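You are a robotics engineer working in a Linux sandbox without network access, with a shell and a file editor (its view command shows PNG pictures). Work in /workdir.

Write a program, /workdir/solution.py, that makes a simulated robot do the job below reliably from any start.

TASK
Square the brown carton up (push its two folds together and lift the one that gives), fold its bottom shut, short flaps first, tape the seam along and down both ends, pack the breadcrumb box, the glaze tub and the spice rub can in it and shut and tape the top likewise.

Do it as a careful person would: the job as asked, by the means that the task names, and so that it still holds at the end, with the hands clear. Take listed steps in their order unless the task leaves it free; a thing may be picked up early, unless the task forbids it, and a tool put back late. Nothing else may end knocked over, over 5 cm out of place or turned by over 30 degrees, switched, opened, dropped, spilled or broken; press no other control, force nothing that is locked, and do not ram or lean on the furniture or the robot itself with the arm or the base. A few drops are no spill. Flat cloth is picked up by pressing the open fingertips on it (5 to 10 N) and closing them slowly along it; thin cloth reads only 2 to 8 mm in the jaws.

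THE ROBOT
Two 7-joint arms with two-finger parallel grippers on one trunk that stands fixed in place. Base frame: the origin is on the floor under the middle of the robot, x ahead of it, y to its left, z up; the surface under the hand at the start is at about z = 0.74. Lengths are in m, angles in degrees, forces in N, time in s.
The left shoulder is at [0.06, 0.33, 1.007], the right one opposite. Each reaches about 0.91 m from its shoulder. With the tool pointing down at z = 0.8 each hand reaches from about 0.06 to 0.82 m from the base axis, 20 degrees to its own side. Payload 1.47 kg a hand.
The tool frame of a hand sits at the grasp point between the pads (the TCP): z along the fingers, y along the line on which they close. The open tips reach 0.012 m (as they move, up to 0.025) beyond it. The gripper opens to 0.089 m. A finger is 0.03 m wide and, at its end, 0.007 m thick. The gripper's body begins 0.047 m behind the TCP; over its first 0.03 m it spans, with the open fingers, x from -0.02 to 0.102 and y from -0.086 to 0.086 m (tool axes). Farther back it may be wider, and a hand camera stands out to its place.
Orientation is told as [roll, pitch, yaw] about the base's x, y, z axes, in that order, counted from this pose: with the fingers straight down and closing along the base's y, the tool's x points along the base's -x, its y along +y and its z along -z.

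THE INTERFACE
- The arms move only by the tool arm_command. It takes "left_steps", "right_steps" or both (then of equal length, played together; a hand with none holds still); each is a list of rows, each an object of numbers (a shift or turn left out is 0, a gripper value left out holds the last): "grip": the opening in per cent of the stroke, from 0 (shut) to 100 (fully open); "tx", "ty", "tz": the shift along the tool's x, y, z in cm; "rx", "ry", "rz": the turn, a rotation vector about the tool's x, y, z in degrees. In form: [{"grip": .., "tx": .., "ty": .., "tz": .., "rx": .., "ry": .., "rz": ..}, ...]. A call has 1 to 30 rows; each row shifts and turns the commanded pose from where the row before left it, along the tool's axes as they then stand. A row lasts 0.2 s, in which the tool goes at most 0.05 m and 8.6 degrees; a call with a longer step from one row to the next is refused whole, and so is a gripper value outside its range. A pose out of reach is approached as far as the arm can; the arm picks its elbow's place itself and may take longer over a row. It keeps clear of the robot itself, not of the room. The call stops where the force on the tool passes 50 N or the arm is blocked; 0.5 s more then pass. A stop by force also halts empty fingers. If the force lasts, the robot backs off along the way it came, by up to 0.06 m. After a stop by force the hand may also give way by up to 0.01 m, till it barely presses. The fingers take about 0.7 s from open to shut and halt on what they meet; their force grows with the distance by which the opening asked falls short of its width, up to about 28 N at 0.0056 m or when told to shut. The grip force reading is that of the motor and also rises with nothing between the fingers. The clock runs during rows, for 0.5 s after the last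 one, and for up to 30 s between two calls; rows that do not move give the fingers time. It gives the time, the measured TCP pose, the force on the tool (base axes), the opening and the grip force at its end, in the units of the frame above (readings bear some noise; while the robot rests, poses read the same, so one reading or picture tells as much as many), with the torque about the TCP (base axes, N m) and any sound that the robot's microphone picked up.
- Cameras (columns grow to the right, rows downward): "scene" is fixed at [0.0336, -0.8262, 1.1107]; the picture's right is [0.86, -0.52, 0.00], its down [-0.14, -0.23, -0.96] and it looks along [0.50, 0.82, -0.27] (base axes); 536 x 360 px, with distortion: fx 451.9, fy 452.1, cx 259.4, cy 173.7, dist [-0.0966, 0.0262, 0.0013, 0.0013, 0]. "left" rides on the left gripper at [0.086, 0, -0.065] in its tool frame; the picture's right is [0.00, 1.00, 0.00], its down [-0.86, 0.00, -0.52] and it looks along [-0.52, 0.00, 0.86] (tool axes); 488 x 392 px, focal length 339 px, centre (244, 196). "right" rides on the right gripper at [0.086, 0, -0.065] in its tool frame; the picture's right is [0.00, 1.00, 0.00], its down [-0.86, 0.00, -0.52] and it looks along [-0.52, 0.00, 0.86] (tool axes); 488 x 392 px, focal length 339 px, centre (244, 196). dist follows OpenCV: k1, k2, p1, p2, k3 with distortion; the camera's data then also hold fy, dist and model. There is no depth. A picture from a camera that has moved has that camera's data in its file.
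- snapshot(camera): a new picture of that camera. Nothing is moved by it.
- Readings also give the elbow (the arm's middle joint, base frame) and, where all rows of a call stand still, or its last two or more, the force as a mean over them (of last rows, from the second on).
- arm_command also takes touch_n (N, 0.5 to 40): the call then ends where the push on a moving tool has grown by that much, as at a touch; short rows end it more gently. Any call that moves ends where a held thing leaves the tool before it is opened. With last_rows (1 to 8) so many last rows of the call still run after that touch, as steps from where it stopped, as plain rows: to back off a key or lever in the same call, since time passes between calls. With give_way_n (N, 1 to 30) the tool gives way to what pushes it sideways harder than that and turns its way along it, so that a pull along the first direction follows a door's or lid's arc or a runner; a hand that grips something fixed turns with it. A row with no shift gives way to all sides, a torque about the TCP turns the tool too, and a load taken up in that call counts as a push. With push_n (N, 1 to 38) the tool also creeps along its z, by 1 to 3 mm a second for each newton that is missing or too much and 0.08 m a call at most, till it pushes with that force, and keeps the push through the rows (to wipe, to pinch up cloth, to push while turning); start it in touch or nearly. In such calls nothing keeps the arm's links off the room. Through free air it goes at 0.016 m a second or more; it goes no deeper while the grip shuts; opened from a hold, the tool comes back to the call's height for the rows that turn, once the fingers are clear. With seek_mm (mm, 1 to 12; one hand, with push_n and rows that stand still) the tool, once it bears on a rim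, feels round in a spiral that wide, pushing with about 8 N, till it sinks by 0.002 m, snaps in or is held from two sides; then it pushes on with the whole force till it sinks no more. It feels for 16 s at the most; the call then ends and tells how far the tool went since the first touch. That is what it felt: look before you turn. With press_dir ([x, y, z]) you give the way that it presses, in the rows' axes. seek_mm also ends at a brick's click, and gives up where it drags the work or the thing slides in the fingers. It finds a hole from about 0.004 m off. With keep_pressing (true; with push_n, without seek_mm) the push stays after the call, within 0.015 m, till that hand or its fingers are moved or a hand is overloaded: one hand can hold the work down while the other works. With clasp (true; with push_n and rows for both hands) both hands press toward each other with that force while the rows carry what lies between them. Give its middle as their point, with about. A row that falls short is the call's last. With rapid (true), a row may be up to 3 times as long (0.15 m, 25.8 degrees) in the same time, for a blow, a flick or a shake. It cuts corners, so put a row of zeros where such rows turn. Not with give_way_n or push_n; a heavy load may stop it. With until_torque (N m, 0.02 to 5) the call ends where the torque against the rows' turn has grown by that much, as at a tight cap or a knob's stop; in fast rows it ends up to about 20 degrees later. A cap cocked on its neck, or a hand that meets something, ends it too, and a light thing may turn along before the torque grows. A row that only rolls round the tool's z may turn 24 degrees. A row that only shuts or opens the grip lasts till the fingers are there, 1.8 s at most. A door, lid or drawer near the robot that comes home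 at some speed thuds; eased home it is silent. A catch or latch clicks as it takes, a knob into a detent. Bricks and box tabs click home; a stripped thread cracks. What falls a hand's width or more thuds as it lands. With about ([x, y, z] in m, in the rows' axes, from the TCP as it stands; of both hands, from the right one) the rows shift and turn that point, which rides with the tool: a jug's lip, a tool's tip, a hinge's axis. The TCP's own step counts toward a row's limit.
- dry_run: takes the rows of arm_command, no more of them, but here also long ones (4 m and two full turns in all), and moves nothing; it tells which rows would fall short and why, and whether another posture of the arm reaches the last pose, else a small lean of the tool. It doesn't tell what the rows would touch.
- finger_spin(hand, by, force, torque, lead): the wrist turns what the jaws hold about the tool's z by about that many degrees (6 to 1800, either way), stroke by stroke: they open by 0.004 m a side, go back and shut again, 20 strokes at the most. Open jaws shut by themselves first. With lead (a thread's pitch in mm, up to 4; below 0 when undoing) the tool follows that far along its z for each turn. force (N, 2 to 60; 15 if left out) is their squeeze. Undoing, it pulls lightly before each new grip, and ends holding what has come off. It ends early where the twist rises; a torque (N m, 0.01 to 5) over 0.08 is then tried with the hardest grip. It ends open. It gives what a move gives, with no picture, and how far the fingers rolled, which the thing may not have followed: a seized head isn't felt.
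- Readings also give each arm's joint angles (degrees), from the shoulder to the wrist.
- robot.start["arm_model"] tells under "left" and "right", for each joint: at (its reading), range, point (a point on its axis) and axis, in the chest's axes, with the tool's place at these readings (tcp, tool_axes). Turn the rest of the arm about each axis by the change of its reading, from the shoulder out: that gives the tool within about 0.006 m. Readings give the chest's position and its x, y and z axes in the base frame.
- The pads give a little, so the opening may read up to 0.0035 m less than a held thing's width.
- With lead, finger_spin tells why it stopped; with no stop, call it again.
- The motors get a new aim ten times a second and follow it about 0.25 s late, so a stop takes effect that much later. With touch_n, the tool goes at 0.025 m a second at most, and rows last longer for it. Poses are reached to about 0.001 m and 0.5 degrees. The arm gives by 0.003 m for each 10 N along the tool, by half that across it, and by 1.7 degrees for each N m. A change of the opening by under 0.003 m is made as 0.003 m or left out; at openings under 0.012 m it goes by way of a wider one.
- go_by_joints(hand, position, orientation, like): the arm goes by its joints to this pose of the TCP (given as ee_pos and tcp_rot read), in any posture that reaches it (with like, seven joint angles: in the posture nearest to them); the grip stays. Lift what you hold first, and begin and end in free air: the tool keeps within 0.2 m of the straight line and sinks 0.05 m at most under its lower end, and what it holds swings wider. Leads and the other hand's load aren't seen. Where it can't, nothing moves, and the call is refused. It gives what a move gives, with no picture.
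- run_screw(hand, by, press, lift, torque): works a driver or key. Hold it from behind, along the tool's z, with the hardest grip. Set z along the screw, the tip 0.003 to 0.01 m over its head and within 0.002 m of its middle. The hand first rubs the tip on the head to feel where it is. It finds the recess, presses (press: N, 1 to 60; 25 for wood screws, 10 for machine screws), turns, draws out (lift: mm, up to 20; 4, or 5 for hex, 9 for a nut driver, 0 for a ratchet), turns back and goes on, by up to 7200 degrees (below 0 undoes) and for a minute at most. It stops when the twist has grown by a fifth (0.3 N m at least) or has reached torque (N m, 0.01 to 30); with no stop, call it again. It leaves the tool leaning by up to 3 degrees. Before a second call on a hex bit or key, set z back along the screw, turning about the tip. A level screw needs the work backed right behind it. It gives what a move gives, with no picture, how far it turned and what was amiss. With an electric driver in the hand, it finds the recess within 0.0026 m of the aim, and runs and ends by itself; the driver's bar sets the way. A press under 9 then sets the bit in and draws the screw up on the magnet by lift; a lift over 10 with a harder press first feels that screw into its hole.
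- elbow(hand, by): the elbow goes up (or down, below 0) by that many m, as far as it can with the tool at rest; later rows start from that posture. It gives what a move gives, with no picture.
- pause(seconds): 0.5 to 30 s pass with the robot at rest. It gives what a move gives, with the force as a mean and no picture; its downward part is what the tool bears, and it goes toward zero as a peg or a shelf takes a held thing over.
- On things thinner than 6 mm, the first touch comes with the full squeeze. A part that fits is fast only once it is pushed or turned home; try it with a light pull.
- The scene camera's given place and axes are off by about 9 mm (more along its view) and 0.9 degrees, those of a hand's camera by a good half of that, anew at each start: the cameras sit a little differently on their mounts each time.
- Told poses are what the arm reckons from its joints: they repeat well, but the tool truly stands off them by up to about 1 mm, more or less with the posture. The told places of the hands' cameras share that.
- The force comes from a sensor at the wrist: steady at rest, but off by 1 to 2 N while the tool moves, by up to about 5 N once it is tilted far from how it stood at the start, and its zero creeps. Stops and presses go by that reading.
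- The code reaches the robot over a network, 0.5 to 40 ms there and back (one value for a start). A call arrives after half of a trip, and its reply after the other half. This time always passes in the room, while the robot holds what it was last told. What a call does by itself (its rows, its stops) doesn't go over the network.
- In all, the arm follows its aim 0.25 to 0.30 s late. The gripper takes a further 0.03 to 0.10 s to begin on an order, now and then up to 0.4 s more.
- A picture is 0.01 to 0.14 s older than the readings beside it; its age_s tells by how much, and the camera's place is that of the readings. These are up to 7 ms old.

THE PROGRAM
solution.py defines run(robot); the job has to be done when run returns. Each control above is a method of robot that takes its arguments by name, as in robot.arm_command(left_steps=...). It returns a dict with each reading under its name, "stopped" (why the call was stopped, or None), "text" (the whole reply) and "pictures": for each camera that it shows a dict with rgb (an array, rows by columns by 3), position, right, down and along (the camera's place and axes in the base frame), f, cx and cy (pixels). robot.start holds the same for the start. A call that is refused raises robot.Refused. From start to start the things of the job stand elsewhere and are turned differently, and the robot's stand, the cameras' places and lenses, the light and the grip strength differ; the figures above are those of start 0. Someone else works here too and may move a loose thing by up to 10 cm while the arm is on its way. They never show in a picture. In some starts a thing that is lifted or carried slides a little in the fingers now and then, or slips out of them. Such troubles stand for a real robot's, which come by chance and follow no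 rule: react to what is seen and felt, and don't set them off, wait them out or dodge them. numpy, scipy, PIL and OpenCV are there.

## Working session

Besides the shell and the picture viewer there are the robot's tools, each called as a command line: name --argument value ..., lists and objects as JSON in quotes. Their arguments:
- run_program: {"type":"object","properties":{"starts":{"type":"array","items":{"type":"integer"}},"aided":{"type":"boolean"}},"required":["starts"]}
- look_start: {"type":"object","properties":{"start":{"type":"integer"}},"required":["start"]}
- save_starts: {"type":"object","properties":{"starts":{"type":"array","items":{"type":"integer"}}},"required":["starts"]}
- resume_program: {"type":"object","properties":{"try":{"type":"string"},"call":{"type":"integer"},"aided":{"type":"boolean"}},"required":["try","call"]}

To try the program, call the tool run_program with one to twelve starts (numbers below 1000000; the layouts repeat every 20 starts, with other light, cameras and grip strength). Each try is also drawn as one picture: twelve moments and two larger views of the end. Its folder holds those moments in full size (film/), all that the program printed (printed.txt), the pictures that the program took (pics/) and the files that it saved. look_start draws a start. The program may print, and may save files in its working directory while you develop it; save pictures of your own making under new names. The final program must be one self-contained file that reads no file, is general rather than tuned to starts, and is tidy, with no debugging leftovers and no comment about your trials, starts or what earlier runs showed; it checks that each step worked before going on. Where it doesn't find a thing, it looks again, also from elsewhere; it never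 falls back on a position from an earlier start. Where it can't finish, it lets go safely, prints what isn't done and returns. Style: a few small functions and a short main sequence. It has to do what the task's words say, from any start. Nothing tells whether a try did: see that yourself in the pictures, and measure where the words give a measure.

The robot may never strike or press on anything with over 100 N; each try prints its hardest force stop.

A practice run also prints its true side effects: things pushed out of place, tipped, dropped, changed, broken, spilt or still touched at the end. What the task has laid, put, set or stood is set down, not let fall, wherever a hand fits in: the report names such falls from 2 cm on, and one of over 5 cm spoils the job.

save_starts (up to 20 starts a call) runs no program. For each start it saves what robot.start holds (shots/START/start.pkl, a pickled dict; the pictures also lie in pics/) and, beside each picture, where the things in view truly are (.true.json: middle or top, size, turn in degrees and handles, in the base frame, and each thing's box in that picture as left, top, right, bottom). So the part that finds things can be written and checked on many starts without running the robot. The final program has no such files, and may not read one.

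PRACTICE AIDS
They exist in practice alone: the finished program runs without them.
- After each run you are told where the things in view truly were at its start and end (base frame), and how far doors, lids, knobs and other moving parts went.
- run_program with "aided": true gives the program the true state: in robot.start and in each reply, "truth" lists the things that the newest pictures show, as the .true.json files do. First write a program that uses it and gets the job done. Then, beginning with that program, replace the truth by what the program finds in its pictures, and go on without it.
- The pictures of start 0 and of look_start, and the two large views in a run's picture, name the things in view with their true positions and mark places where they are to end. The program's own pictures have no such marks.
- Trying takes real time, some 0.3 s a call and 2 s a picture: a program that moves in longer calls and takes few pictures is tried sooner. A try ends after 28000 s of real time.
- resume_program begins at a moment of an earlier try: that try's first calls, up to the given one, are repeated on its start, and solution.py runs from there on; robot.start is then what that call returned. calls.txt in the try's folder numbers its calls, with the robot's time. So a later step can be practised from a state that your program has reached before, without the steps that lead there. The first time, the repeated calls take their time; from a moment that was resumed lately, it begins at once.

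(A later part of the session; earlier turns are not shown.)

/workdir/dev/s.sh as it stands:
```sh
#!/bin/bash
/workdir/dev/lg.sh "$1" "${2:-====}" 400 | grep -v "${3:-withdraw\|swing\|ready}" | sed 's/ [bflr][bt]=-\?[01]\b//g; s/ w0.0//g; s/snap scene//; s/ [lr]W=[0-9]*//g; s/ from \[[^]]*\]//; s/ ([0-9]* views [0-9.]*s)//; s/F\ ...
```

run_program --starts '[1,2,7,13]' --aided true

```text
start 1: the program ran to its end; ended at 309 s after 211 calls; force stops 0; side effects: kit carton right is still touched; kit gun is still touched; picture: runs/048_start1/film.png
truly, at the start (base frame, m): brown carton middle [0.456, -0.073, 0.742], turned -72.0 degrees; breadcrumb box middle [0.473, 0.094, 0.76], turned 10.0 degrees; brown carton inside top [0.413, -0.087, 0.818], turned -72.0 degrees; glaze tub middle [0.627, 0.359, 0.761], turned 16.0 degrees; spice rub can middle [0.363, 0.246, 0.758], turned 9.0 degrees; brown carton left wall middle [0.446, -0.045, 0.748], turned to 2.0 degrees (shut 90.0, open 0.0); brown carton left bottom flap middle [0.366, -0.071, 0.748], turned to 0.0 degrees (shut 90.0, open 0.0); brown carton front bottom flap middle [0.371, -0.101, 0.742], turned to 0.0 degrees (shut 90.0, open 0.0); brown carton back wall middle [0.502, -0.216, 0.751], turned to 178.0 degrees (shut 90.0, open 0.0); brown carton back bottom flap middle [0.418, -0.244, 0.751], turned to 0.0 degrees (shut 90.0, open 0.0); brown carton left top flap middle [0.527, -0.018, 0.748], turned to 0.0 degrees (shut 90.0, open 0.0); brown carton front top flap middle [0.54, -0.046, 0.742], turned to 0.0 degrees (shut 90.0, open 0.0); brown carton back top flap middle [0.587, -0.188, 0.751], turned to 0.0 degrees (shut 90.0, open 0.0); brown carton right bottom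 flap middle [0.431, -0.271, 0.744], turned to -0.0 degrees (shut 90.0, open 0.0); carton leaflet middle [0.724, -0.025, 0.873], turned -75.0 degrees; red tape gun middle [0.506, -0.402, 0.769], turned 22.0 degrees
truly, at the end (base frame, m): brown carton middle [0.219, -0.135, 0.841], turned -177.0 degrees; breadcrumb box middle [0.461, 0.122, 0.76], turned 0.0 degrees; glaze tub middle [0.627, 0.359, 0.761], turned 16.0 degrees; red tape gun middle [0.509, -0.085, 1.058], turned -78.0 degrees; brown carton left top flap middle [0.357, -0.209, 0.84], turned to 0.0 degrees (shut 90.0, open 0.0); brown carton left wall middle [0.306, -0.209, 0.907], turned to 89.4 degrees (shut 90.0, open 0.0); brown carton left bottom flap middle [0.246, -0.21, 0.923], turned to 87.5 degrees (shut 90.0, open 0.0); brown carton front bottom flap middle [0.175, -0.166, 0.901], turned to 52.4 degrees (shut 90.0, open 0.0); carton leaflet middle [0.724, -0.025, 0.873], turned -75.0 degrees; brown carton back top flap middle [0.276, -0.289, 0.773], turned to 0.2 degrees (shut 90.0, open 0.0); brown carton back wall middle [0.223, -0.289, 0.844], turned to 90.6 degrees (shut 90.0, open 0.0); brown carton back bottom flap middle [0.174, -0.263, 0.906], turned to 42.7 degrees (shut 90.0, open 0.0); brown carton right bottom flap middle [0.137, -0.215, 0.84], turned to 86.8 degrees (shut 90.0, open 0.0); brown carton right top flap middle [0.188, -0.216, 0.711], turned to 1.3 degrees (shut 90.0, open 0.0); brown carton right wall middle [0.136, -0.216, 0.778], turned to 89.4 degrees (shut 90.0, open 0.0)
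truly, parts that move: brown carton left wall turns from 90 (shut) to 0 (open) degrees: 2 at the start, 2 to 135.1 on the way, 89.4 at the end; brown carton left bottom flap turns from 90 (shut) to 0 (open) degrees: 0 at the start, 0 to 142.7 on the way, 87.5 at the end; brown carton front bottom flap turns from 90 (shut) to 0 (open) degrees: 0 at the start, 0 to 90.3 on the way, 52.4 at the end; brown carton back wall turns from 90 (shut) to 0 (open) degrees: 178 at the start, 45 to 178 on the way, 90.6 at the end; brown carton back bottom flap turns from 90 (shut) to 0 (open) degrees: 0 at the start, -2.1 to 83.1 on the way, 42.7 at the end; brown carton left top flap turns from 90 (shut) to 0 (open) degrees: 0 at the start, 0 to 0 on the way, 0 at the end; brown carton front top flap turns from 90 (shut) to 0 (open) degrees: 0 at the start, -1.6 to 1.6 on the way, 1.5 at the end; brown carton back top flap turns from 90 (shut) to 0 (open) degrees: 0 at the start, 0 to 3.2 on the way, 0.2 at the end
!! 6 Missed('the left hand felt nothing to press on')

start 2: the program ran to its end; ended at 268 s after 169 calls; force stops 1, the hardest at 58 N; side effects: kit gun is still touched; picture: runs/048_start2/film.png
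truly, at the start (base frame, m): breadcrumb box middle [0.269, 0.131, 0.76], turned -114.0 degrees; brown carton inside top [0.274, -0.096, 0.818], turned -79.0 degrees; glaze tub middle [0.442, 0.134, 0.761], turned 12.0 degrees; spice rub can middle [0.429, 0.243, 0.758], turned -160.0 degrees; brown carton back top flap middle [0.433, -0.218, 0.751], turned to 0.0 degrees (shut 90.0, open 0.0); brown carton back wall middle [0.346, -0.235, 0.751], turned to 178.0 degrees (shut 90.0, open 0.0); brown carton right top flap middle [0.435, -0.249, 0.744], turned to -0.0 degrees (shut 90.0, open 0.0); brown carton right wall middle [0.352, -0.265, 0.744], turned to 2.0 degrees (shut 90.0, open 0.0); brown carton back bottom flap middle [0.259, -0.252, 0.751], turned to 0.0 degrees (shut 90.0, open 0.0); brown carton front top flap middle [0.405, -0.071, 0.742], turned to 0.0 degrees (shut 90.0, open 0.0); brown carton left top flap middle [0.395, -0.042, 0.748], turned to 0.0 degrees (shut 90.0, open 0.0); brown carton right bottom flap middle [0.268, -0.281, 0.744], turned to -0.0 degrees (shut 90.0, open 0.0); brown carton left wall middle [0.312, -0.058, 0.748], turned to 2.0 degrees (shut 90.0, open 0.0); carton leaflet middle [0.693, -0.057, 0.873], turned -84.0 degrees; brown carton front bottom flap middle [0.23, -0.105, 0.742], turned to 0.0 degrees (shut 90.0, open 0.0); brown carton left bottom flap middle [0.228, -0.075, 0.748], turned to 0.0 degrees (shut 90.0, open 0.0)
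truly, at the end (base frame, m): brown carton middle [0.365, -0.011, 0.866], turned -159.0 degrees; breadcrumb box middle [0.269, 0.131, 0.76], turned -114.0 degrees; brown carton inside top [0.393, -0.083, 0.911], turned -159.0 degrees; glaze tub middle [0.442, 0.134, 0.761], turned 12.0 degrees; spice rub can middle [0.429, 0.243, 0.758], turned -160.0 degrees; red tape gun middle [0.479, -0.046, 1.077], turned 142.0 degrees; brown carton front bottom flap middle [0.379, -0.047, 0.917], turned to 90.3 degrees (shut 90.0, open 0.0); brown carton left bottom flap middle [0.453, -0.057, 0.913], turned to 90.0 degrees (shut 90.0, open 0.0); brown carton back bottom flap middle [0.401, -0.121, 0.917], turned to 90.3 degrees (shut 90.0, open 0.0); brown carton right bottom flap middle [0.326, -0.11, 0.913], turned to 90.0 degrees (shut 90.0, open 0.0); brown carton left wall middle [0.489, -0.045, 0.866], turned to 87.4 degrees (shut 90.0, open 0.0); brown carton right wall middle [0.29, -0.123, 0.866], turned to 87.4 degrees (shut 90.0, open 0.0); brown carton back wall middle [0.415, -0.157, 0.866], turned to 92.6 degrees (shut 90.0, open 0.0); brown carton left top flap middle [0.489, -0.045, 0.782], turned to -0.0 degrees (shut 90.0, open 0.0); brown carton right top flap middle [0.29, -0.123, 0.782], turned to -0.0 degrees (shut 90.0, open 0.0); brown carton back top flap middle [0.414, -0.155, 0.778], turned to 1.8 degrees (shut 90.0, open 0.0)
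truly, parts that move: brown carton back top flap turns from 90 (shut) to 0 (open) degrees: 0 at the start, 0 to 6.4 on the way, 1.8 at the end; brown carton back wall turns from 90 (shut) to 0 (open) degrees: 178 at the start, 45 to 178 on the way, 92.6 at the end; brown carton right top flap turns from 90 (shut) to 0 (open) degrees: -0 at the start, -0 to -0 on the way, -0 at the end; brown carton right wall turns from 90 (shut) to 0 (open) degrees: 2 at the start, 2 to 135 on the way, 87.4 at the end; brown carton back bottom flap turns from 90 (shut) to 0 (open) degrees: 0 at the start, -2.1 to 90.3 on the way, 90.3 at the end; brown carton front top flap turns from 90 (shut) to 0 (open) degrees: 0 at the start, -3 to 0.9 on the way, 0 at the end; brown carton left top flap turns from 90 (shut) to 0 (open) degrees: 0 at the start, 0 to 0 on the way, -0 at the end; brown carton right bottom flap turns from 90 (shut) to 0 (open) degrees: -0 at the start, -0 to 134 on the way, 90 at the end
!! 6 Trouble('the arm was stopped: stopped (right hand): the force on the tool passed its limit at 58 N (the readings are from after the stop) (hand on the

start 7: the program ran to its end; ended at 270 s after 173 calls; force stops 1, the hardest at 57 N; side effects: kit carton back top is still touched; kit carton front top is still touched; kit gun is still touched; picture: runs/048_start7/film.png
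truly, at the start (base frame, m): breadcrumb box middle [0.489, 0.178, 0.76], turned 96.0 degrees; brown carton inside top [0.318, -0.045, 0.818], turned -86.0 degrees; glaze tub middle [0.319, 0.246, 0.761], turned 2.0 degrees; spice rub can middle [0.436, 0.328, 0.758], turned 100.0 degrees; brown carton back top flap middle [0.462, -0.185, 0.751], turned to 0.0 degrees (shut 90.0, open 0.0); brown carton front top flap middle [0.452, -0.036, 0.742], turned to 0.0 degrees (shut 90.0, open 0.0); carton leaflet middle [0.684, -0.098, 0.873], turned -90.0 degrees; brown carton left top flap middle [0.446, -0.006, 0.748], turned to 0.0 degrees (shut 90.0, open 0.0); brown carton back wall middle [0.373, -0.191, 0.751], turned to 178.0 degrees (shut 90.0, open 0.0); brown carton left wall middle [0.361, -0.012, 0.748], turned to 2.0 degrees (shut 90.0, open 0.0); brown carton back bottom flap middle [0.284, -0.197, 0.751], turned to 0.0 degrees (shut 90.0, open 0.0); brown carton front bottom flap middle [0.274, -0.048, 0.742], turned to 0.0 degrees (shut 90.0, open 0.0); brown carton left bottom flap middle [0.276, -0.017, 0.748], turned to 0.0 degrees (shut 90.0, open 0.0); red tape gun middle [0.409, -0.434, 0.769], turned 10.0 degrees
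truly, at the end (base frame, m): brown carton middle [0.127, -0.096, 0.866], turned -144.0 degrees; breadcrumb box middle [0.489, 0.178, 0.76], turned 96.0 degrees; brown carton inside top [0.172, -0.159, 0.911], turned -144.0 degrees; glaze tub middle [0.319, 0.246, 0.761], turned 2.0 degrees; spice rub can middle [0.436, 0.328, 0.758], turned 100.0 degrees; red tape gun middle [0.459, -0.031, 1.066], turned 99.0 degrees; brown carton left bottom flap middle [0.225, -0.12, 0.913], turned to 89.7 degrees (shut 90.0, open 0.0); brown carton left wall middle [0.257, -0.099, 0.866], turned to 87.6 degrees (shut 90.0, open 0.0); brown carton front bottom flap middle [0.149, -0.128, 0.917], turned to 89.8 degrees (shut 90.0, open 0.0); brown carton back bottom flap middle [0.19, -0.194, 0.917], turned to 89.9 degrees (shut 90.0, open 0.0); brown carton left top flap middle [0.257, -0.099, 0.782], turned to 0.0 degrees (shut 90.0, open 0.0); brown carton back wall middle [0.212, -0.225, 0.866], turned to 92.4 degrees (shut 90.0, open 0.0); brown carton right bottom flap middle [0.114, -0.202, 0.913], turned to 89.7 degrees (shut 90.0, open 0.0); carton leaflet middle [0.684, -0.098, 0.873], turned -90.0 degrees; brown carton front top flap middle [0.127, -0.097, 0.778], turned to 0.3 degrees (shut 90.0, open 0.0); brown carton right wall middle [0.083, -0.223, 0.866], turned to 87.6 degrees (shut 90.0, open 0.0)
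truly, parts that move: brown carton back top flap turns from 90 (shut) to 0 (open) degrees: 0 at the start, 0 to 5.8 on the way, 5.8 at the end; brown carton front top flap turns from 90 (shut) to 0 (open) degrees: 0 at the start, -1.7 to 2.1 on the way, 0.3 at the end; brown carton left top flap turns from 90 (shut) to 0 (open) degrees: 0 at the start, 0 to 0 on the way, 0 at the end; brown carton back wall turns from 90 (shut) to 0 (open) degrees: 178 at the start, 45 to 178 on the way, 92.4 at the end; brown carton left wall turns from 90 (shut) to 0 (open) degrees: 2 at the start, 2 to 135.1 on the way, 87.6 at the end; brown carton back bottom flap turns from 90 (shut) to 0 (open) degrees: 0 at the start, -2.1 to 90.3 on the way, 89.9 at the end; brown carton front bottom flap turns from 90 (shut) to 0 (open) degrees: 0 at the start, 0 to 90.3 on the way, 89.8 at the end; brown carton left bottom flap turns from 90 (shut) to 0 (open) degrees: 0 at the start, 0 to 134.2 on the way, 89.7 at the end
!! 6 Trouble('the arm was stopped: stopped in row 4 (left hand): the force on the tool passed its limit at 57 N (the readings are from after the stop) (han

start 13: the program ran to its end; ended at 353 s after 223 calls; force stops 0; side effects: none; picture: runs/048_start13/film.png
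truly, at the start (base frame, m): brown carton middle [0.485, -0.113, 0.742], turned -83.0 degrees; breadcrumb box middle [0.422, 0.082, 0.76], turned 53.0 degrees; brown carton inside top [0.441, -0.118, 0.818], turned -83.0 degrees; glaze tub middle [0.575, 0.11, 0.761], turned 133.0 degrees; spice rub can middle [0.486, 0.219, 0.758], turned 28.0 degrees; brown carton back bottom flap middle [0.414, -0.272, 0.751], turned to 0.0 degrees (shut 90.0, open 0.0); brown carton back wall middle [0.502, -0.262, 0.751], turned to 178.0 degrees (shut 90.0, open 0.0); brown carton front bottom flap middle [0.397, -0.123, 0.742], turned to 0.0 degrees (shut 90.0, open 0.0); brown carton left bottom flap middle [0.398, -0.093, 0.748], turned to 0.0 degrees (shut 90.0, open 0.0); brown carton left wall middle [0.482, -0.083, 0.748], turned to 2.0 degrees (shut 90.0, open 0.0); brown carton left top flap middle [0.566, -0.074, 0.748], turned to 0.0 degrees (shut 90.0, open 0.0); brown carton back top flap middle [0.591, -0.252, 0.751], turned to 0.0 degrees (shut 90.0, open 0.0); brown carton front top flap middle [0.574, -0.103, 0.742], turned to 0.0 degrees (shut 90.0, open 0.0); red tape gun middle [0.579, -0.453, 0.769], turned -1.0 degrees
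truly, at the end (base frame, m): brown carton middle [0.497, -0.045, 0.866], turned -169.0 degrees; breadcrumb box middle [0.422, 0.082, 0.76], turned 53.0 degrees; brown carton inside top [0.512, -0.121, 0.911], turned -169.0 degrees; glaze tub middle [0.575, 0.11, 0.761], turned 133.0 degrees; spice rub can middle [0.486, 0.219, 0.758], turned 28.0 degrees; brown carton left bottom flap middle [0.576, -0.107, 0.913], turned to 90.0 degrees (shut 90.0, open 0.0); brown carton left wall middle [0.613, -0.102, 0.866], turned to 87.5 degrees (shut 90.0, open 0.0); brown carton back bottom flap middle [0.512, -0.16, 0.917], turned to 89.8 degrees (shut 90.0, open 0.0); brown carton front bottom flap middle [0.504, -0.083, 0.917], turned to 90.3 degrees (shut 90.0, open 0.0); brown carton back wall middle [0.52, -0.198, 0.866], turned to 92.5 degrees (shut 90.0, open 0.0); brown carton right bottom flap middle [0.441, -0.136, 0.913], turned to 90.0 degrees (shut 90.0, open 0.0); brown carton left top flap middle [0.613, -0.102, 0.782], turned to 0.0 degrees (shut 90.0, open 0.0); carton leaflet middle [0.812, -0.056, 0.873], turned -78.0 degrees; brown carton right wall middle [0.403, -0.141, 0.866], turned to 87.5 degrees (shut 90.0, open 0.0); brown carton back top flap middle [0.519, -0.197, 0.778], turned to 1.1 degrees (shut 90.0, open 0.0); brown carton front top flap middle [0.497, -0.046, 0.778], turned to 0.5 degrees (shut 90.0, open 0.0)
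truly, parts that move: brown carton back bottom flap turns from 90 (shut) to 0 (open) degrees: 0 at the start, -2.1 to 90.3 on the way, 89.8 at the end; brown carton back wall turns from 90 (shut) to 0 (open) degrees: 178 at the start, 45 to 178 on the way, 92.5 at the end; brown carton front bottom flap turns from 90 (shut) to 0 (open) degrees: 0 at the start, 0 to 90.3 on the way, 90.3 at the end; brown carton left bottom flap turns from 90 (shut) to 0 (open) degrees: 0 at the start, 0 to 130.4 on the way, 90 at the end; brown carton left wall turns from 90 (shut) to 0 (open) degrees: 2 at the start, 2 to 135 on the way, 87.5 at the end; brown carton left top flap turns from 90 (shut) to 0 (open) degrees: 0 at the start, 0 to 0 on the way, 0 at the end; brown carton back top flap turns from 90 (shut) to 0 (open) degrees: 0 at the start, 0 to 3.7 on the way, 1.1 at the end; brown carton front top flap turns from 90 (shut) to 0 (open) degrees: 0 at the start, -1.6 to 1.6 on the way, 0.5 at the end
!! 6 Missed('the tape on the bottom is not whole')
```

```bash
cd /workdir; cat dev/lg.sh; for s in 2 7; do echo "#### $s"; grep "WALL\|leant\|DEVIATES\|REFUSED" runs/048_start$s/log.txt | cut -c1-100; dev/s.sh 048_start$s "==== 6" 'xxxx' 330 | grep -v "press>shift" | tail -9; done
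```

```text
#!/bin/bash
# lg.sh RUN [pattern-from] : compact log
d=$(ls -d /workdir/runs/$1* | head -1); sed -n "/${2:-====}/,\$p" $d/log.txt | grep -v "snap left\|snap right" | sed 's/\b0\.\([0-9]\)/.\1/g; s/  */ /g; s/ \]/]/g' | cut -c1-${3:-260}
#### 2
WALL 0.49600000000000005 LEAFLET [-0.124  0.587]
161 255.9 tape>roll r10 |L [.309 -.112 .945] F[-3.1 0. 15.6] w46.8 |R [.534 -.028 1.092] F[6.9 -.1 -2.2] w22.9 heard: rip, rip
162 258.2 tape r9 |L [.312 -.111 .944] F[-.3 .4 15.5] w46.5 |R [.534 -.027 1.103] F[2.9 -.8 -2.] w22.0
164 262.6 tape>roll r15 |L [.311 -.111 .944] F[-.1 .6 15.3] w46.5 |R [.451 -.057 1.106] F[4. -.5 14.] w22.0 heard: rip, rip
165 264.0 tape>ready>withdraw l6 |L [.337 -.074 1.005] w45.0 |R [.45 -.057 1.106] F[2.6 -1.2 .2] w22.0 STOP stopped in row 3 (left hand): the held thing left the tool; the commanded pose is now the measured one
166 265.6 tape>ready>withdraw l5 |L [.405 .017 1.073] F[-20.5 -16.8 -10.3] w45.6 |R [.457 -.052 1.112] F[23.9 15.7 8.7] w22.0
167 267.6 tape>ready>swing>go_by_joints hand=left |L [.392 .007 1.074] w45.0 q[17 -3 29 102 -3 81 -99] |R [.463 -.051 1.112] F[2.1 -1.2 -1.9] w22.0 STOP stopped (right hand): the force on the tool passed its limit at 58 N (the readings are from after the stop) (hand on the other arm); the commanded pose is now the measured one
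!!!! Trouble('the arm was stopped: stopped (right hand): the force on the tool passed its limit at 58 N (the readings are from after the stop) (hand on the other arm); the commanded pose is now the measured one') 
168 mid=[ .39 -.084 .866] yaw=-159.0 tilt=90 bb=90 bt=2 bW=93 fb=90 lb=90 rb=90
169 mid=[ .39 -.084 .866] yaw=-159.0 tilt=90 bb=90 bt=2 bW=93 fb=90 lb=90 rb=90
#### 7
WALL 0.546 LEAFLET [-0.003  0.581]
146 243.7 tape r6 |L [.293 -.103 .945] F[-.3 2.5 14.2] w45.6 |R [.54 .001 1.035] F[-.1 2.5 -2.9] w22.1
164 259.2 tape>roll r10 |L [.291 -.104 .945] F[-2.9 1.4 13.8] w45.9 |R [.517 -.009 1.091] F[3.4 3.5 -3.3] w22.7 heard: rip, rip
165 261.2 tape r7 |L [.292 -.104 .944] F[-1.6 1.2 13.8] w45.6 |R [.513 -.01 1.104] F[5.7 4.9 .7] w22.4 heard: rip
169 267.1 tape>roll r15 |L [.291 -.104 .945] F[-2.2 1.2 13.8] w45.6 |R [.433 -.043 1.104] F[8.5 5.9 5.6] w34.7
170 268.2 tape>ready>withdraw l6 |L [.332 -.061 1.01] w44.0 |R [.429 -.045 1.099] F[-.1 2.3 -2.8] w22.1 STOP stopped in row 3 (left hand): the held thing left the tool; the commanded pose is now the measured one heard: snap
171 269.8 tape>ready>withdraw l4 |L [.388 .002 1.065] w44.0 |R [.444 -.039 1.111] F[-.2 2.2 -2.6] w22.1 STOP stopped in row 4 (left hand): the force on the tool passed its limit at 57 N (the readings are from after the stop) (hand on the other arm); the commanded pose is now the measured one
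!!!! Trouble('the arm was stopped: stopped in row 4 (left hand): the force on the tool passed its limit at 57 N (the readings are from after the stop) (hand on the other arm); the commanded pose is now the measured one') 
172 mid=[ .169 -.161 .866] yaw=-144.0 tilt=90 bb=90 bW=92 fb=90 lb=90 rb=90
173 mid=[ .169 -.161 .866] yaw=-144.0 tilt=90 bb=90 bW=92 fb=90 lb=90 rb=90
```

```bash
cd /workdir; sed -n '/^140 /,/^169 /p' runs/048_start7/log.txt | sed 's/|L[^|]*//; s/tape>//' | cut -c1-120 | awk 'NR<9 || NR>19'; for s in 1 13; do echo "#### $s"; grep "WALL\|leant\|DEVIATES\|REFUSED\|TAPE" runs/048_start$s/log.txt | cut -c1-100; done;  dev/s.sh 048_start1 "==== 6" 'xxxx' 220 | grep -v "press>shift\|withdraw\|swing" | tail -22
```

```text
140 230.6 approach>ready>swing hand=right |R [0.42 -0.454 1.081] F[0.1 -0.3 0. ] w0.0 q[-50 -21 25 117  9 82 -38]
141 232.1 approach>ready right=5 |R [0.378 -0.455 0.89 ] F[0.3 -0.4 0.1] w44.0
142 snap right
   FIT#21 approach tape gun[0/1] 0.88 [ 0.405 -0.435  9.649] from [ 0.41  -0.43  10.773] (1 views 0.0s) TRUE [0.409, -0.
143 234.6 tape right=9 |R [0.376 -0.457 0.768] F[0. -0.4 0. ] w44.0
144 235.7 take>grip right=1 |R [0.376 -0.457 0.77 ] F[1.6 -0.8 1. ] w22.1
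145 241.9 tape right=28 |R [0.54 0.001 1.15 ] F[-0.1 2. -3.1] w22.1
146 243.7 tape right=6 |R [0.54 0.001 1.035] F[-0.1 2.5 -2.9] w22.1
158 252.8 roll>press>shift right=1 |R [0.519 -0.008 1.037] F[5.5 4.5 -2.6] w22.4
159 253.6 roll>press>shift right=1 |R [0.519 -0.009 1.037] F[5.6 4.5 -2.2] w22.4
160 254.4 roll>press>shift right=1 |R [0.518 -0.009 1.037] F[5.7 4.8 -2.2] w22.4
161 255.1 roll>press>shift right=1 |R [0.517 -0.009 1.037] F[5.8 5.1 -2.2] w22.4
162 255.9 roll>press>shift right=1 |R [0.517 -0.009 1.038] F[5.9 5. -2.3] w22.4
163 256.6 roll>press>shift right=1 |R [0.516 -0.01  1.037] F[6.4 5.1 -2.4] w22.7
164 259.2 roll right=10 |R [0.517 -0.009 1.091] F[3.4 3.5 -3.3] w22.7 heard: rip, rip
165 261.2 tape right=7 |R [0.513 -0.01  1.104] F[5.7 4.9 0.7] w22.4 heard: rip
166 261.9 roll>press>shift right=1 |R [0.513 -0.01  1.104] F[5.5 4.9 0.8] w22.4
167 262.7 roll>press>shift right=1 |R [0.513 -0.01  1.104] F[6.1 5. 1.8] w22.4
168 263.5 roll>press>shift right=1 |R [0.513 -0.01  1.103] F[6.7 5.3 4. ] w22.4
169 267.1 roll right=15 |R [0.433 -0.043 1.104] F[8.5 5.9 5.6] w34.7
#### 1
WALL 0.5528395082288424 LEAFLET [-0.267  0.614]
#### 13
WALL 0.49000000000000005 LEAFLET [-0.21   0.696]
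   TAPE#24 [-0.15 -0.14 -0.13 -0.12  0.01 -0.  ]
   TAPE#25 [0.63 0.62 0.59 0.57 0.41 0.39]
==== 6 tape the bottom (after call 153)
156 243.0 tape>approach>ready l5 |L [.348 -.124 1.019] w44.0 |R [.42 -.33 1.176] 
 FIT#26 tape>approach carton[0/1] .69 [ .437 -.108 -167.291] TRUE mid=[ .433 -.107 .866] yaw=-166.0 tilt=90 bb=46 bW=92 fb=53 lb=89 rb=89
158 244.6 tape l1 |L [.348 -.125 1.008] w44.0 |R [.42 -.331 1.176] 
159 246.6 tape l7 |L [.349 -.127 .951] F[.9 -.9 11.7] w46.3 |R [.42 -.331 1.176] 
164 253.6 tape>approach>ready r5 |L [.349 -.127 .949] F[0. -.3 14.9] w46.8 |R [.478 -.43 .891] w44.4
 FIT#27 tape>approach tape gun[0/1] .85 [ .501 -.402 22.557] TRUE [.506, -.402, .769] yaw=22.0 tilt=0
166 256.0 tape r9 |L [.349 -.127 .949] F[-.1 -.1 14.8] w46.8 |R [.478 -.43 .77] w44.4
167 256.9 tape>take>grip r1 |L [.349 -.127 .949] F[0. -.2 14.6] w46.8 |R [.478 -.43 .77] w22.0
168 263.3 tape r29 |L [.349 -.127 .949] F[0. -.4 14.3] w46.8 |R [.608 -.06 1.153] F[-.1 -.7 -4.9] w22.0
169 265.1 tape r6 |L [.349 -.127 .949] F[.1 -.5 14.3] w46.8 |R [.608 -.06 1.038] F[-.2 -.6 -4.3] w22.0
187 280.4 tape>roll r10 |L [.347 -.128 .949] F[-1.8 -.4 15.] w46.8 |R [.584 -.066 1.095] F[3. .6 -4.1] w22.8 heard: rip, rip
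188 282.6 tape r8 |L [.346 -.128 .949] F[-3.6 -.1 14.8] w46.8 |R [.58 -.068 1.106] F[4.9 .7 -3.5] w22.0
195 290.7 tape>roll r15 |L [.346 -.128 .948] F[-3.5 0. 14.4] w46.3 |R [.496 -.089 1.101] F[9.6 1.4 1.9] w34.0
199 301.1 tape>ready l6 |L [.421 .008 1.003] w53.2 |R [.492 -.089 1.096] F[-.2 -.4 -4.1] w22.0
200 302.5 tape l4 |L [.435 -.049 .952] F[-.5 2.2 .8] w53.2 |R [.492 -.09 1.096] F[.2 -2.7 -5.2] w22.0
!!!! Missed('the left hand felt nothing to press on') 
210 mid=[ .221 -.212 .843] yaw=-177.0 tilt=89 bb=43 bW=91 fb=52 lb=88 rb=87
211 mid=[ .221 -.212 .843] yaw=-177.0 tilt=89 bb=43 bW=91 fb=52 lb=88 rb=87
```

```bash
cd /workdir; python3 - <<'E'
from PIL import Image
import glob
fs=sorted(glob.glob('/workdir/runs/048_start13/tape*.png'))+sorted(glob.glob('/workdir/runs/048_start1/film/*'))[-4:]
W=Image.new('RGB',(1600,760))
for i,f in enumerate(fs): W.paste(Image.open(f).convert('RGB'),((i%3)*530,(i//3)*395))
W.save('/workdir/tmp/a.png'); print(fs)
E
```

```text
['/workdir/runs/048_start13/tape24.png', '/workdir/runs/048_start13/tape25.png', '/workdir/runs/048_start1/film/08_194s.png', '/workdir/runs/048_start1/film/09_247s.png', '/workdir/runs/048_start1/film/10_293s.png', '/workdir/runs/048_start1/film/11_309s.png']
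```

View /workdir/tmp/a.png

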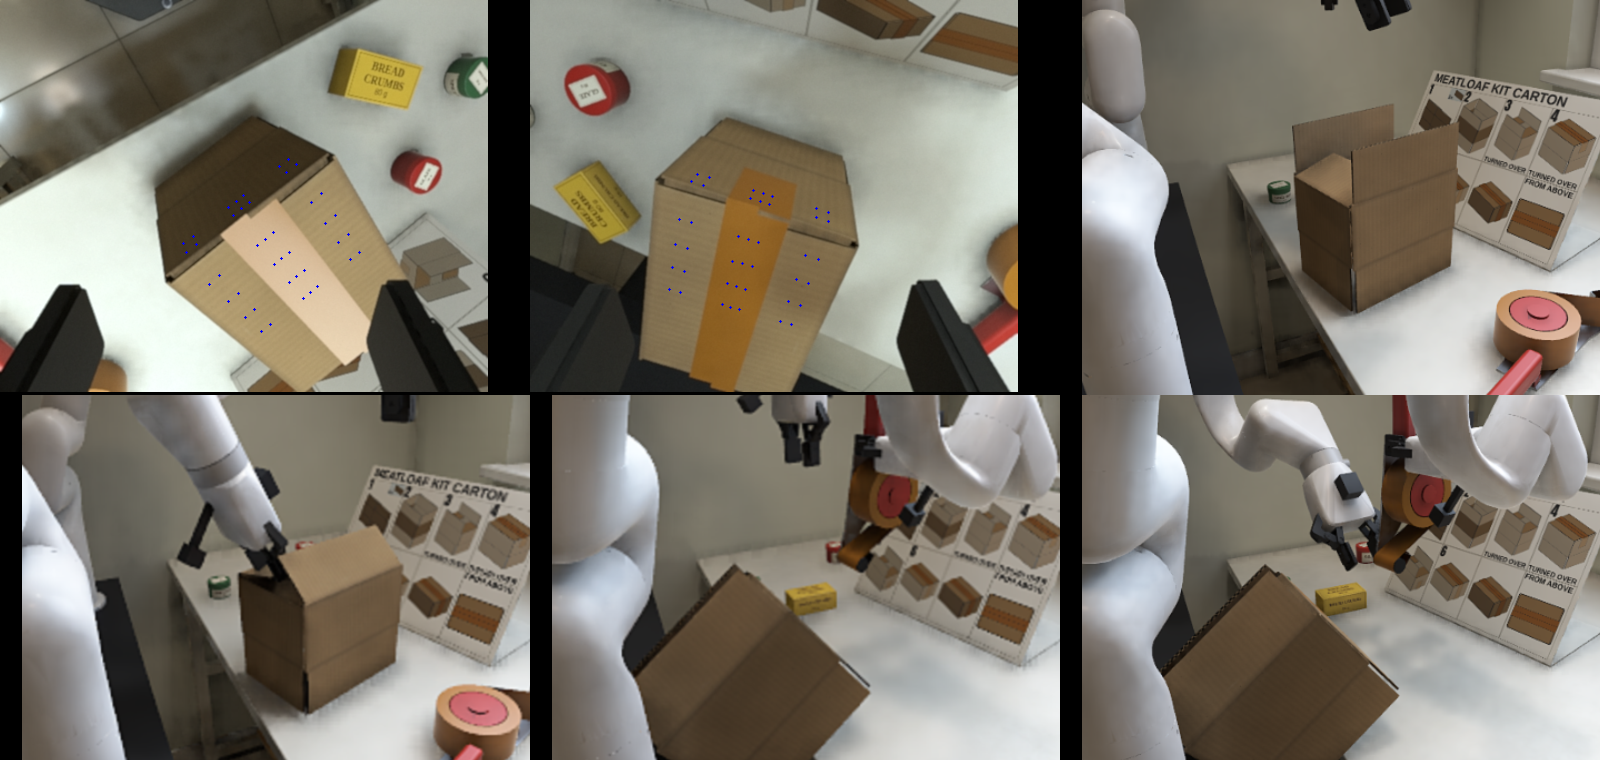

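```bash
cd /workdir; sed -n '/==== 6/,$p' runs/048_start13/log.txt | grep -v "withdraw\|swing\|snap [lr]" | sed 's/|L[^|]*F/|LF/; s/tape>//; s/roll>press>shift right=1/p/; s/ w[45].\.. |/|/' | cut -c1-150 | awk '/FIT/ || NR>28' | head -40; sed -n '/^225 /,/^244 /p' runs/038_start0/log.txt | grep -v snap.scene | sed 's/|L[^|]*F/|LF/; s/tape>//; s/roll>press>shift right=1/p/; s/ w[45].\.. |/|/' | cut -c1-150
```

```text
   FIT#19 approach carton[0/1] 0.67 [   0.501   -0.116 -173.912] from [   0.498   -0.113 -173.345] (1 views 0.1s) TRUE  mid=[ 0.499 -0.112  0.866] yaw
   FIT#20 approach tape gun[0/1] 0.83 [ 0.574 -0.454 -1.46 ] from [ 0.577 -0.454 -1.142] (1 views 0.0s) TRUE [0.579, -0.453, 0.769] yaw=-1.0 tilt=0
159 246.6 p |LF[-2.3 0.3 14.2]|R [0.657 -0.095 1.037] F[5.7 0.6 -3.4] w22.4
160 247.3 p |LF[-2.9 0.2 14.3]|R [0.657 -0.095 1.037] F[5.6 0.9 -3.6] w22.4
161 248.6 p |LF[-3.1 0.5 14.7]|R [0.656 -0.095 1.037] F[5.2 0.7 -3.8] w22.4
162 249.4 p |LF[-2.7 0.3 14.5]|R [0.655 -0.095 1.037] F[5.9 0.5 -3.5] w22.4
163 250.2 p |LF[-3.3 0.4 14.6]|R [0.654 -0.095 1.037] F[6.2 0.3 -3.9] w22.4
164 252.7 roll right=10 |LF[-3.6 0.1 14.6]|R [0.655 -0.095 1.091] F[3.9 0.2 -4.3] w22.4 heard: rip, rip
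165 254.7 tape right=7 |LF[-1.4 0. 14.2]|R [0.65 -0.094 1.106] F[4.1 0.2 1. ] w22.0 heard: rip
166 255.5 p |LF[-1.6 -0.2 14.4]|R [0.65 -0.094 1.106] F[4.3 -0.1 2.1] w22.0
167 259.0 roll right=15 |LF[-1.3 0.1 14.2]|R [0.561 -0.104 1.11 ] F[1.4 -0.3 11.7] w22.0 heard: rip, rip
171 270.4 ready left=5 |LF[-0.4 0.8 0.2]|R [0.561 -0.104 1.11 ] F[0.  0. -0.9] w22.0
172 271.8 tape left=4 |LF[-0.2 1.9 0.8]|R [0.561 -0.104 1.11 ] F[-0.2 -1.4 -0.6] w22.0
173 272.6 press>shift left=1 |LF[-0.8 1.4 0.6]|R [0.561 -0.104 1.11 ] F[-0.1 -1.3 -1. ] w22.0
174 273.4 press>shift left=1 |LF[-0.5 0.4 2.8]|R [0.561 -0.104 1.11 ] F[-0.1 -0.8 -1.3] w22.0
175 274.1 press>shift left=1 |LF[-1.7 0.5 6.2]|R [0.561 -0.104 1.11 ] F[-0.2 -0.8 -1.4] w22.0
176 274.9 press>shift left=1 |LF[-3.  1.1 10. ]|R [0.561 -0.104 1.11 ] F[-0.3 -0.9 -1.5] w22.0
177 276.4 press>shift left=1 |LF[-1.5 1.3 12. ]|R [0.561 -0.103 1.11 ] F[-0.9 -0.8 -1.4] w22.0
178 277.2 press>shift left=1 |LF[-1.7 1.8 12.5]|R [0.561 -0.104 1.11 ] F[-1. -0.7 -2. ] w22.0
179 278.0 press>shift left=1 |LF[-1.5 0.7 13.5]|R [0.561 -0.104 1.11 ] F[-1. -0.7 -2.3] w22.0
180 278.7 press>shift left=1 |LF[-2.2 1.2 15. ]|R [0.561 -0.104 1.11 ] F[-1.1 -1.3 -2.1] w22.0
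181 279.5 p |LF[-2.2 1. 15. ]|R [0.561 -0.104 1.11 ] F[-0.2 -1.3 1.5] w22.0
182 280.3 p |LF[-2.3 1.5 15.1]|R [0.561 -0.104 1.11 ] F[0.2 -1.6 5. ] w22.0
183 286.9 roll right=30 |LF[-4.5 0.9 15.8]|R [0.387 -0.126 1.098] F[0.3 -0.4 4.1] w24.8 heard: rip, rip, rip
184 290.2 roll right=14 |LF[-3.9 0.6 15.3]|R [0.306 -0.136 1.082] F[0.3 0.1 1.5] w22.8 heard: rip, rip
185 295.0 tape right=21 |LF[-3.7 0.6 15.1]|R [0.27 -0.14  1.053] F[-0.3 -0.4 -4. ] w22.0
186 295.8 p |LF[-3.7 0.8 15.3]|R [0.272 -0.14  1.052] F[-0.1 -0.7 -3.7] w22.0
187 296.6 p |LF[-3.6 0.6 15.1]|R [0.275 -0.139 1.053] F[-1.8 -1. -3.4] w22.0
188 297.3 p |LF[-2.8 0.3 14.9]|R [0.277 -0.139 1.052] F[-3.5 -1. -3.5] w22.0
189 298.1 p |LF[-2.4 0.5 15. ]|R [0.278 -0.139 1.053] F[-4.1 -1.1 -2.9] w22.0
190 298.9 p |LF[-1.3 0.2 14.8]|R [0.279 -0.139 1.052] F[-4.7 -1.5 -2.9] w22.0
191 299.6 p |LF[-1.5 0.3 14.7]|R [0.28 -0.139 1.053] F[-4.7 -1.1 -3.8] w22.0
192 300.4 p |LF[-0.5 0.7 14.4]|R [0.281 -0.138 1.052] F[-4.3 -1.2 -4.4] w22.0
193 301.1 p |LF[-0.3 0.5 14. ]|R [0.281 -0.139 1.053] F[-5.7 -1.4 -2.5] w22.0
194 301.9 p |LF[0.  0.7 13.8]|R [0.283 -0.138 1.052] F[-6.1 -1.9 -2.4] w22.4
195 302.7 p |LF[0.2 0.4 13.9]|R [0.283 -0.138 1.053] F[-6.3 -1.7 -3.1] w22.4
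196 303.4 p |LF[0.2 0.5 14. ]|R [0.284 -0.138 1.053] F[-6.5 -1.3 -3.1] w22.4
197 304.2 p |LF[0.7 0.6 14. ]|R [0.285 -0.137 1.052] F[-7. -1.3 -2.2] w22.4
198 307.6 roll right=14 |LF[5.  0.9 11.8]|R [0.311 -0.134 1.023] F[-11.9 -2.8  2.7] w22.4 heard: snap
199 309.0 tape right=4 |LF[3.8 1.2 12.1]|R [0.284 -0.139 1.025] F[0.5 -0.4 -4.3] w22.4
225 278.6 roll right=30 |LF[-4.  0.2 16.1]|R [0.298 -0.155 1.096] F[1.2 0.2 4.9] w24.9 heard: rip, rip, rip
227 282.2 roll right=15 |LF[-3.6 -0.1 16. ]|R [0.215 -0.186 1.079] F[0.8 0.1 1.2] w22.9 heard: rip, rip
229 287.2 tape right=22 |LF[-3.5 0.1 16.1]|R [0.181 -0.199 1.053] F[1.6 0.2 -2. ] w22.0
231 288.0 p |LF[-3.5 0.5 16.3]|R [0.184 -0.197 1.053] F[-1.8 -0.9 -3.2] w22.0
232 288.7 p |LF[-2.9 -0.3 16. ]|R [0.185 -0.197 1.052] F[-2.7 -1.2 -3.3] w22.0
233 289.5 p |LF[-2.4 -0.3 15.4]|R [0.186 -0.196 1.053] F[-2.9 -1.1 -3.2] w22.0
234 290.3 p |LF[-1.6 -0.5 15.4]|R [0.188 -0.196 1.053] F[-3.1 -0.8 -3.6] w22.0
235 291.0 p |LF[-1.5 -0.3 15.4]|R [0.189 -0.195 1.052] F[-3.5 -1.2 -3.5] w22.0 heard: rip
236 291.8 p |LF[-0.7 -0.2 15.3]|R [0.19 -0.195 1.052] F[-4.4 -1.5 -2.7] w22.0
237 292.6 p |LF[-0.7 -0.2 15.1]|R [0.19 -0.195 1.052] F[-4. -1.5 -3.3] w22.0
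238 293.4 p |LF[-0.3 -0.1 14.9]|R [0.191 -0.194 1.052] F[-5. -2.1 -2.3] w22.0
239 294.1 p |LF[-0.1 0. 15. ]|R [0.192 -0.194 1.052] F[-5.5 -2.5 -2.1] w22.0
240 294.9 p |LF[-0.1 0.2 14.9]|R [0.193 -0.194 1.053] F[-5.6 -2.5 -2. ] w22.4
241 295.7 p |LF[0.  0.1 14.8]|R [0.194 -0.193 1.053] F[-5.7 -2.6 -1.9] w22.4
242 299.0 roll right=14 |LF[3.  1.4 13.7]|R [0.218 -0.184 1.022] F[-9.8 -4.3 1.6] w22.9 heard: rip, snap
244 300.2 tape right=3 |LF[2.3 1.5 14.2]|R [0.195 -0.194 1.025] F[0.2 0.2 -3.9] w22.0
```

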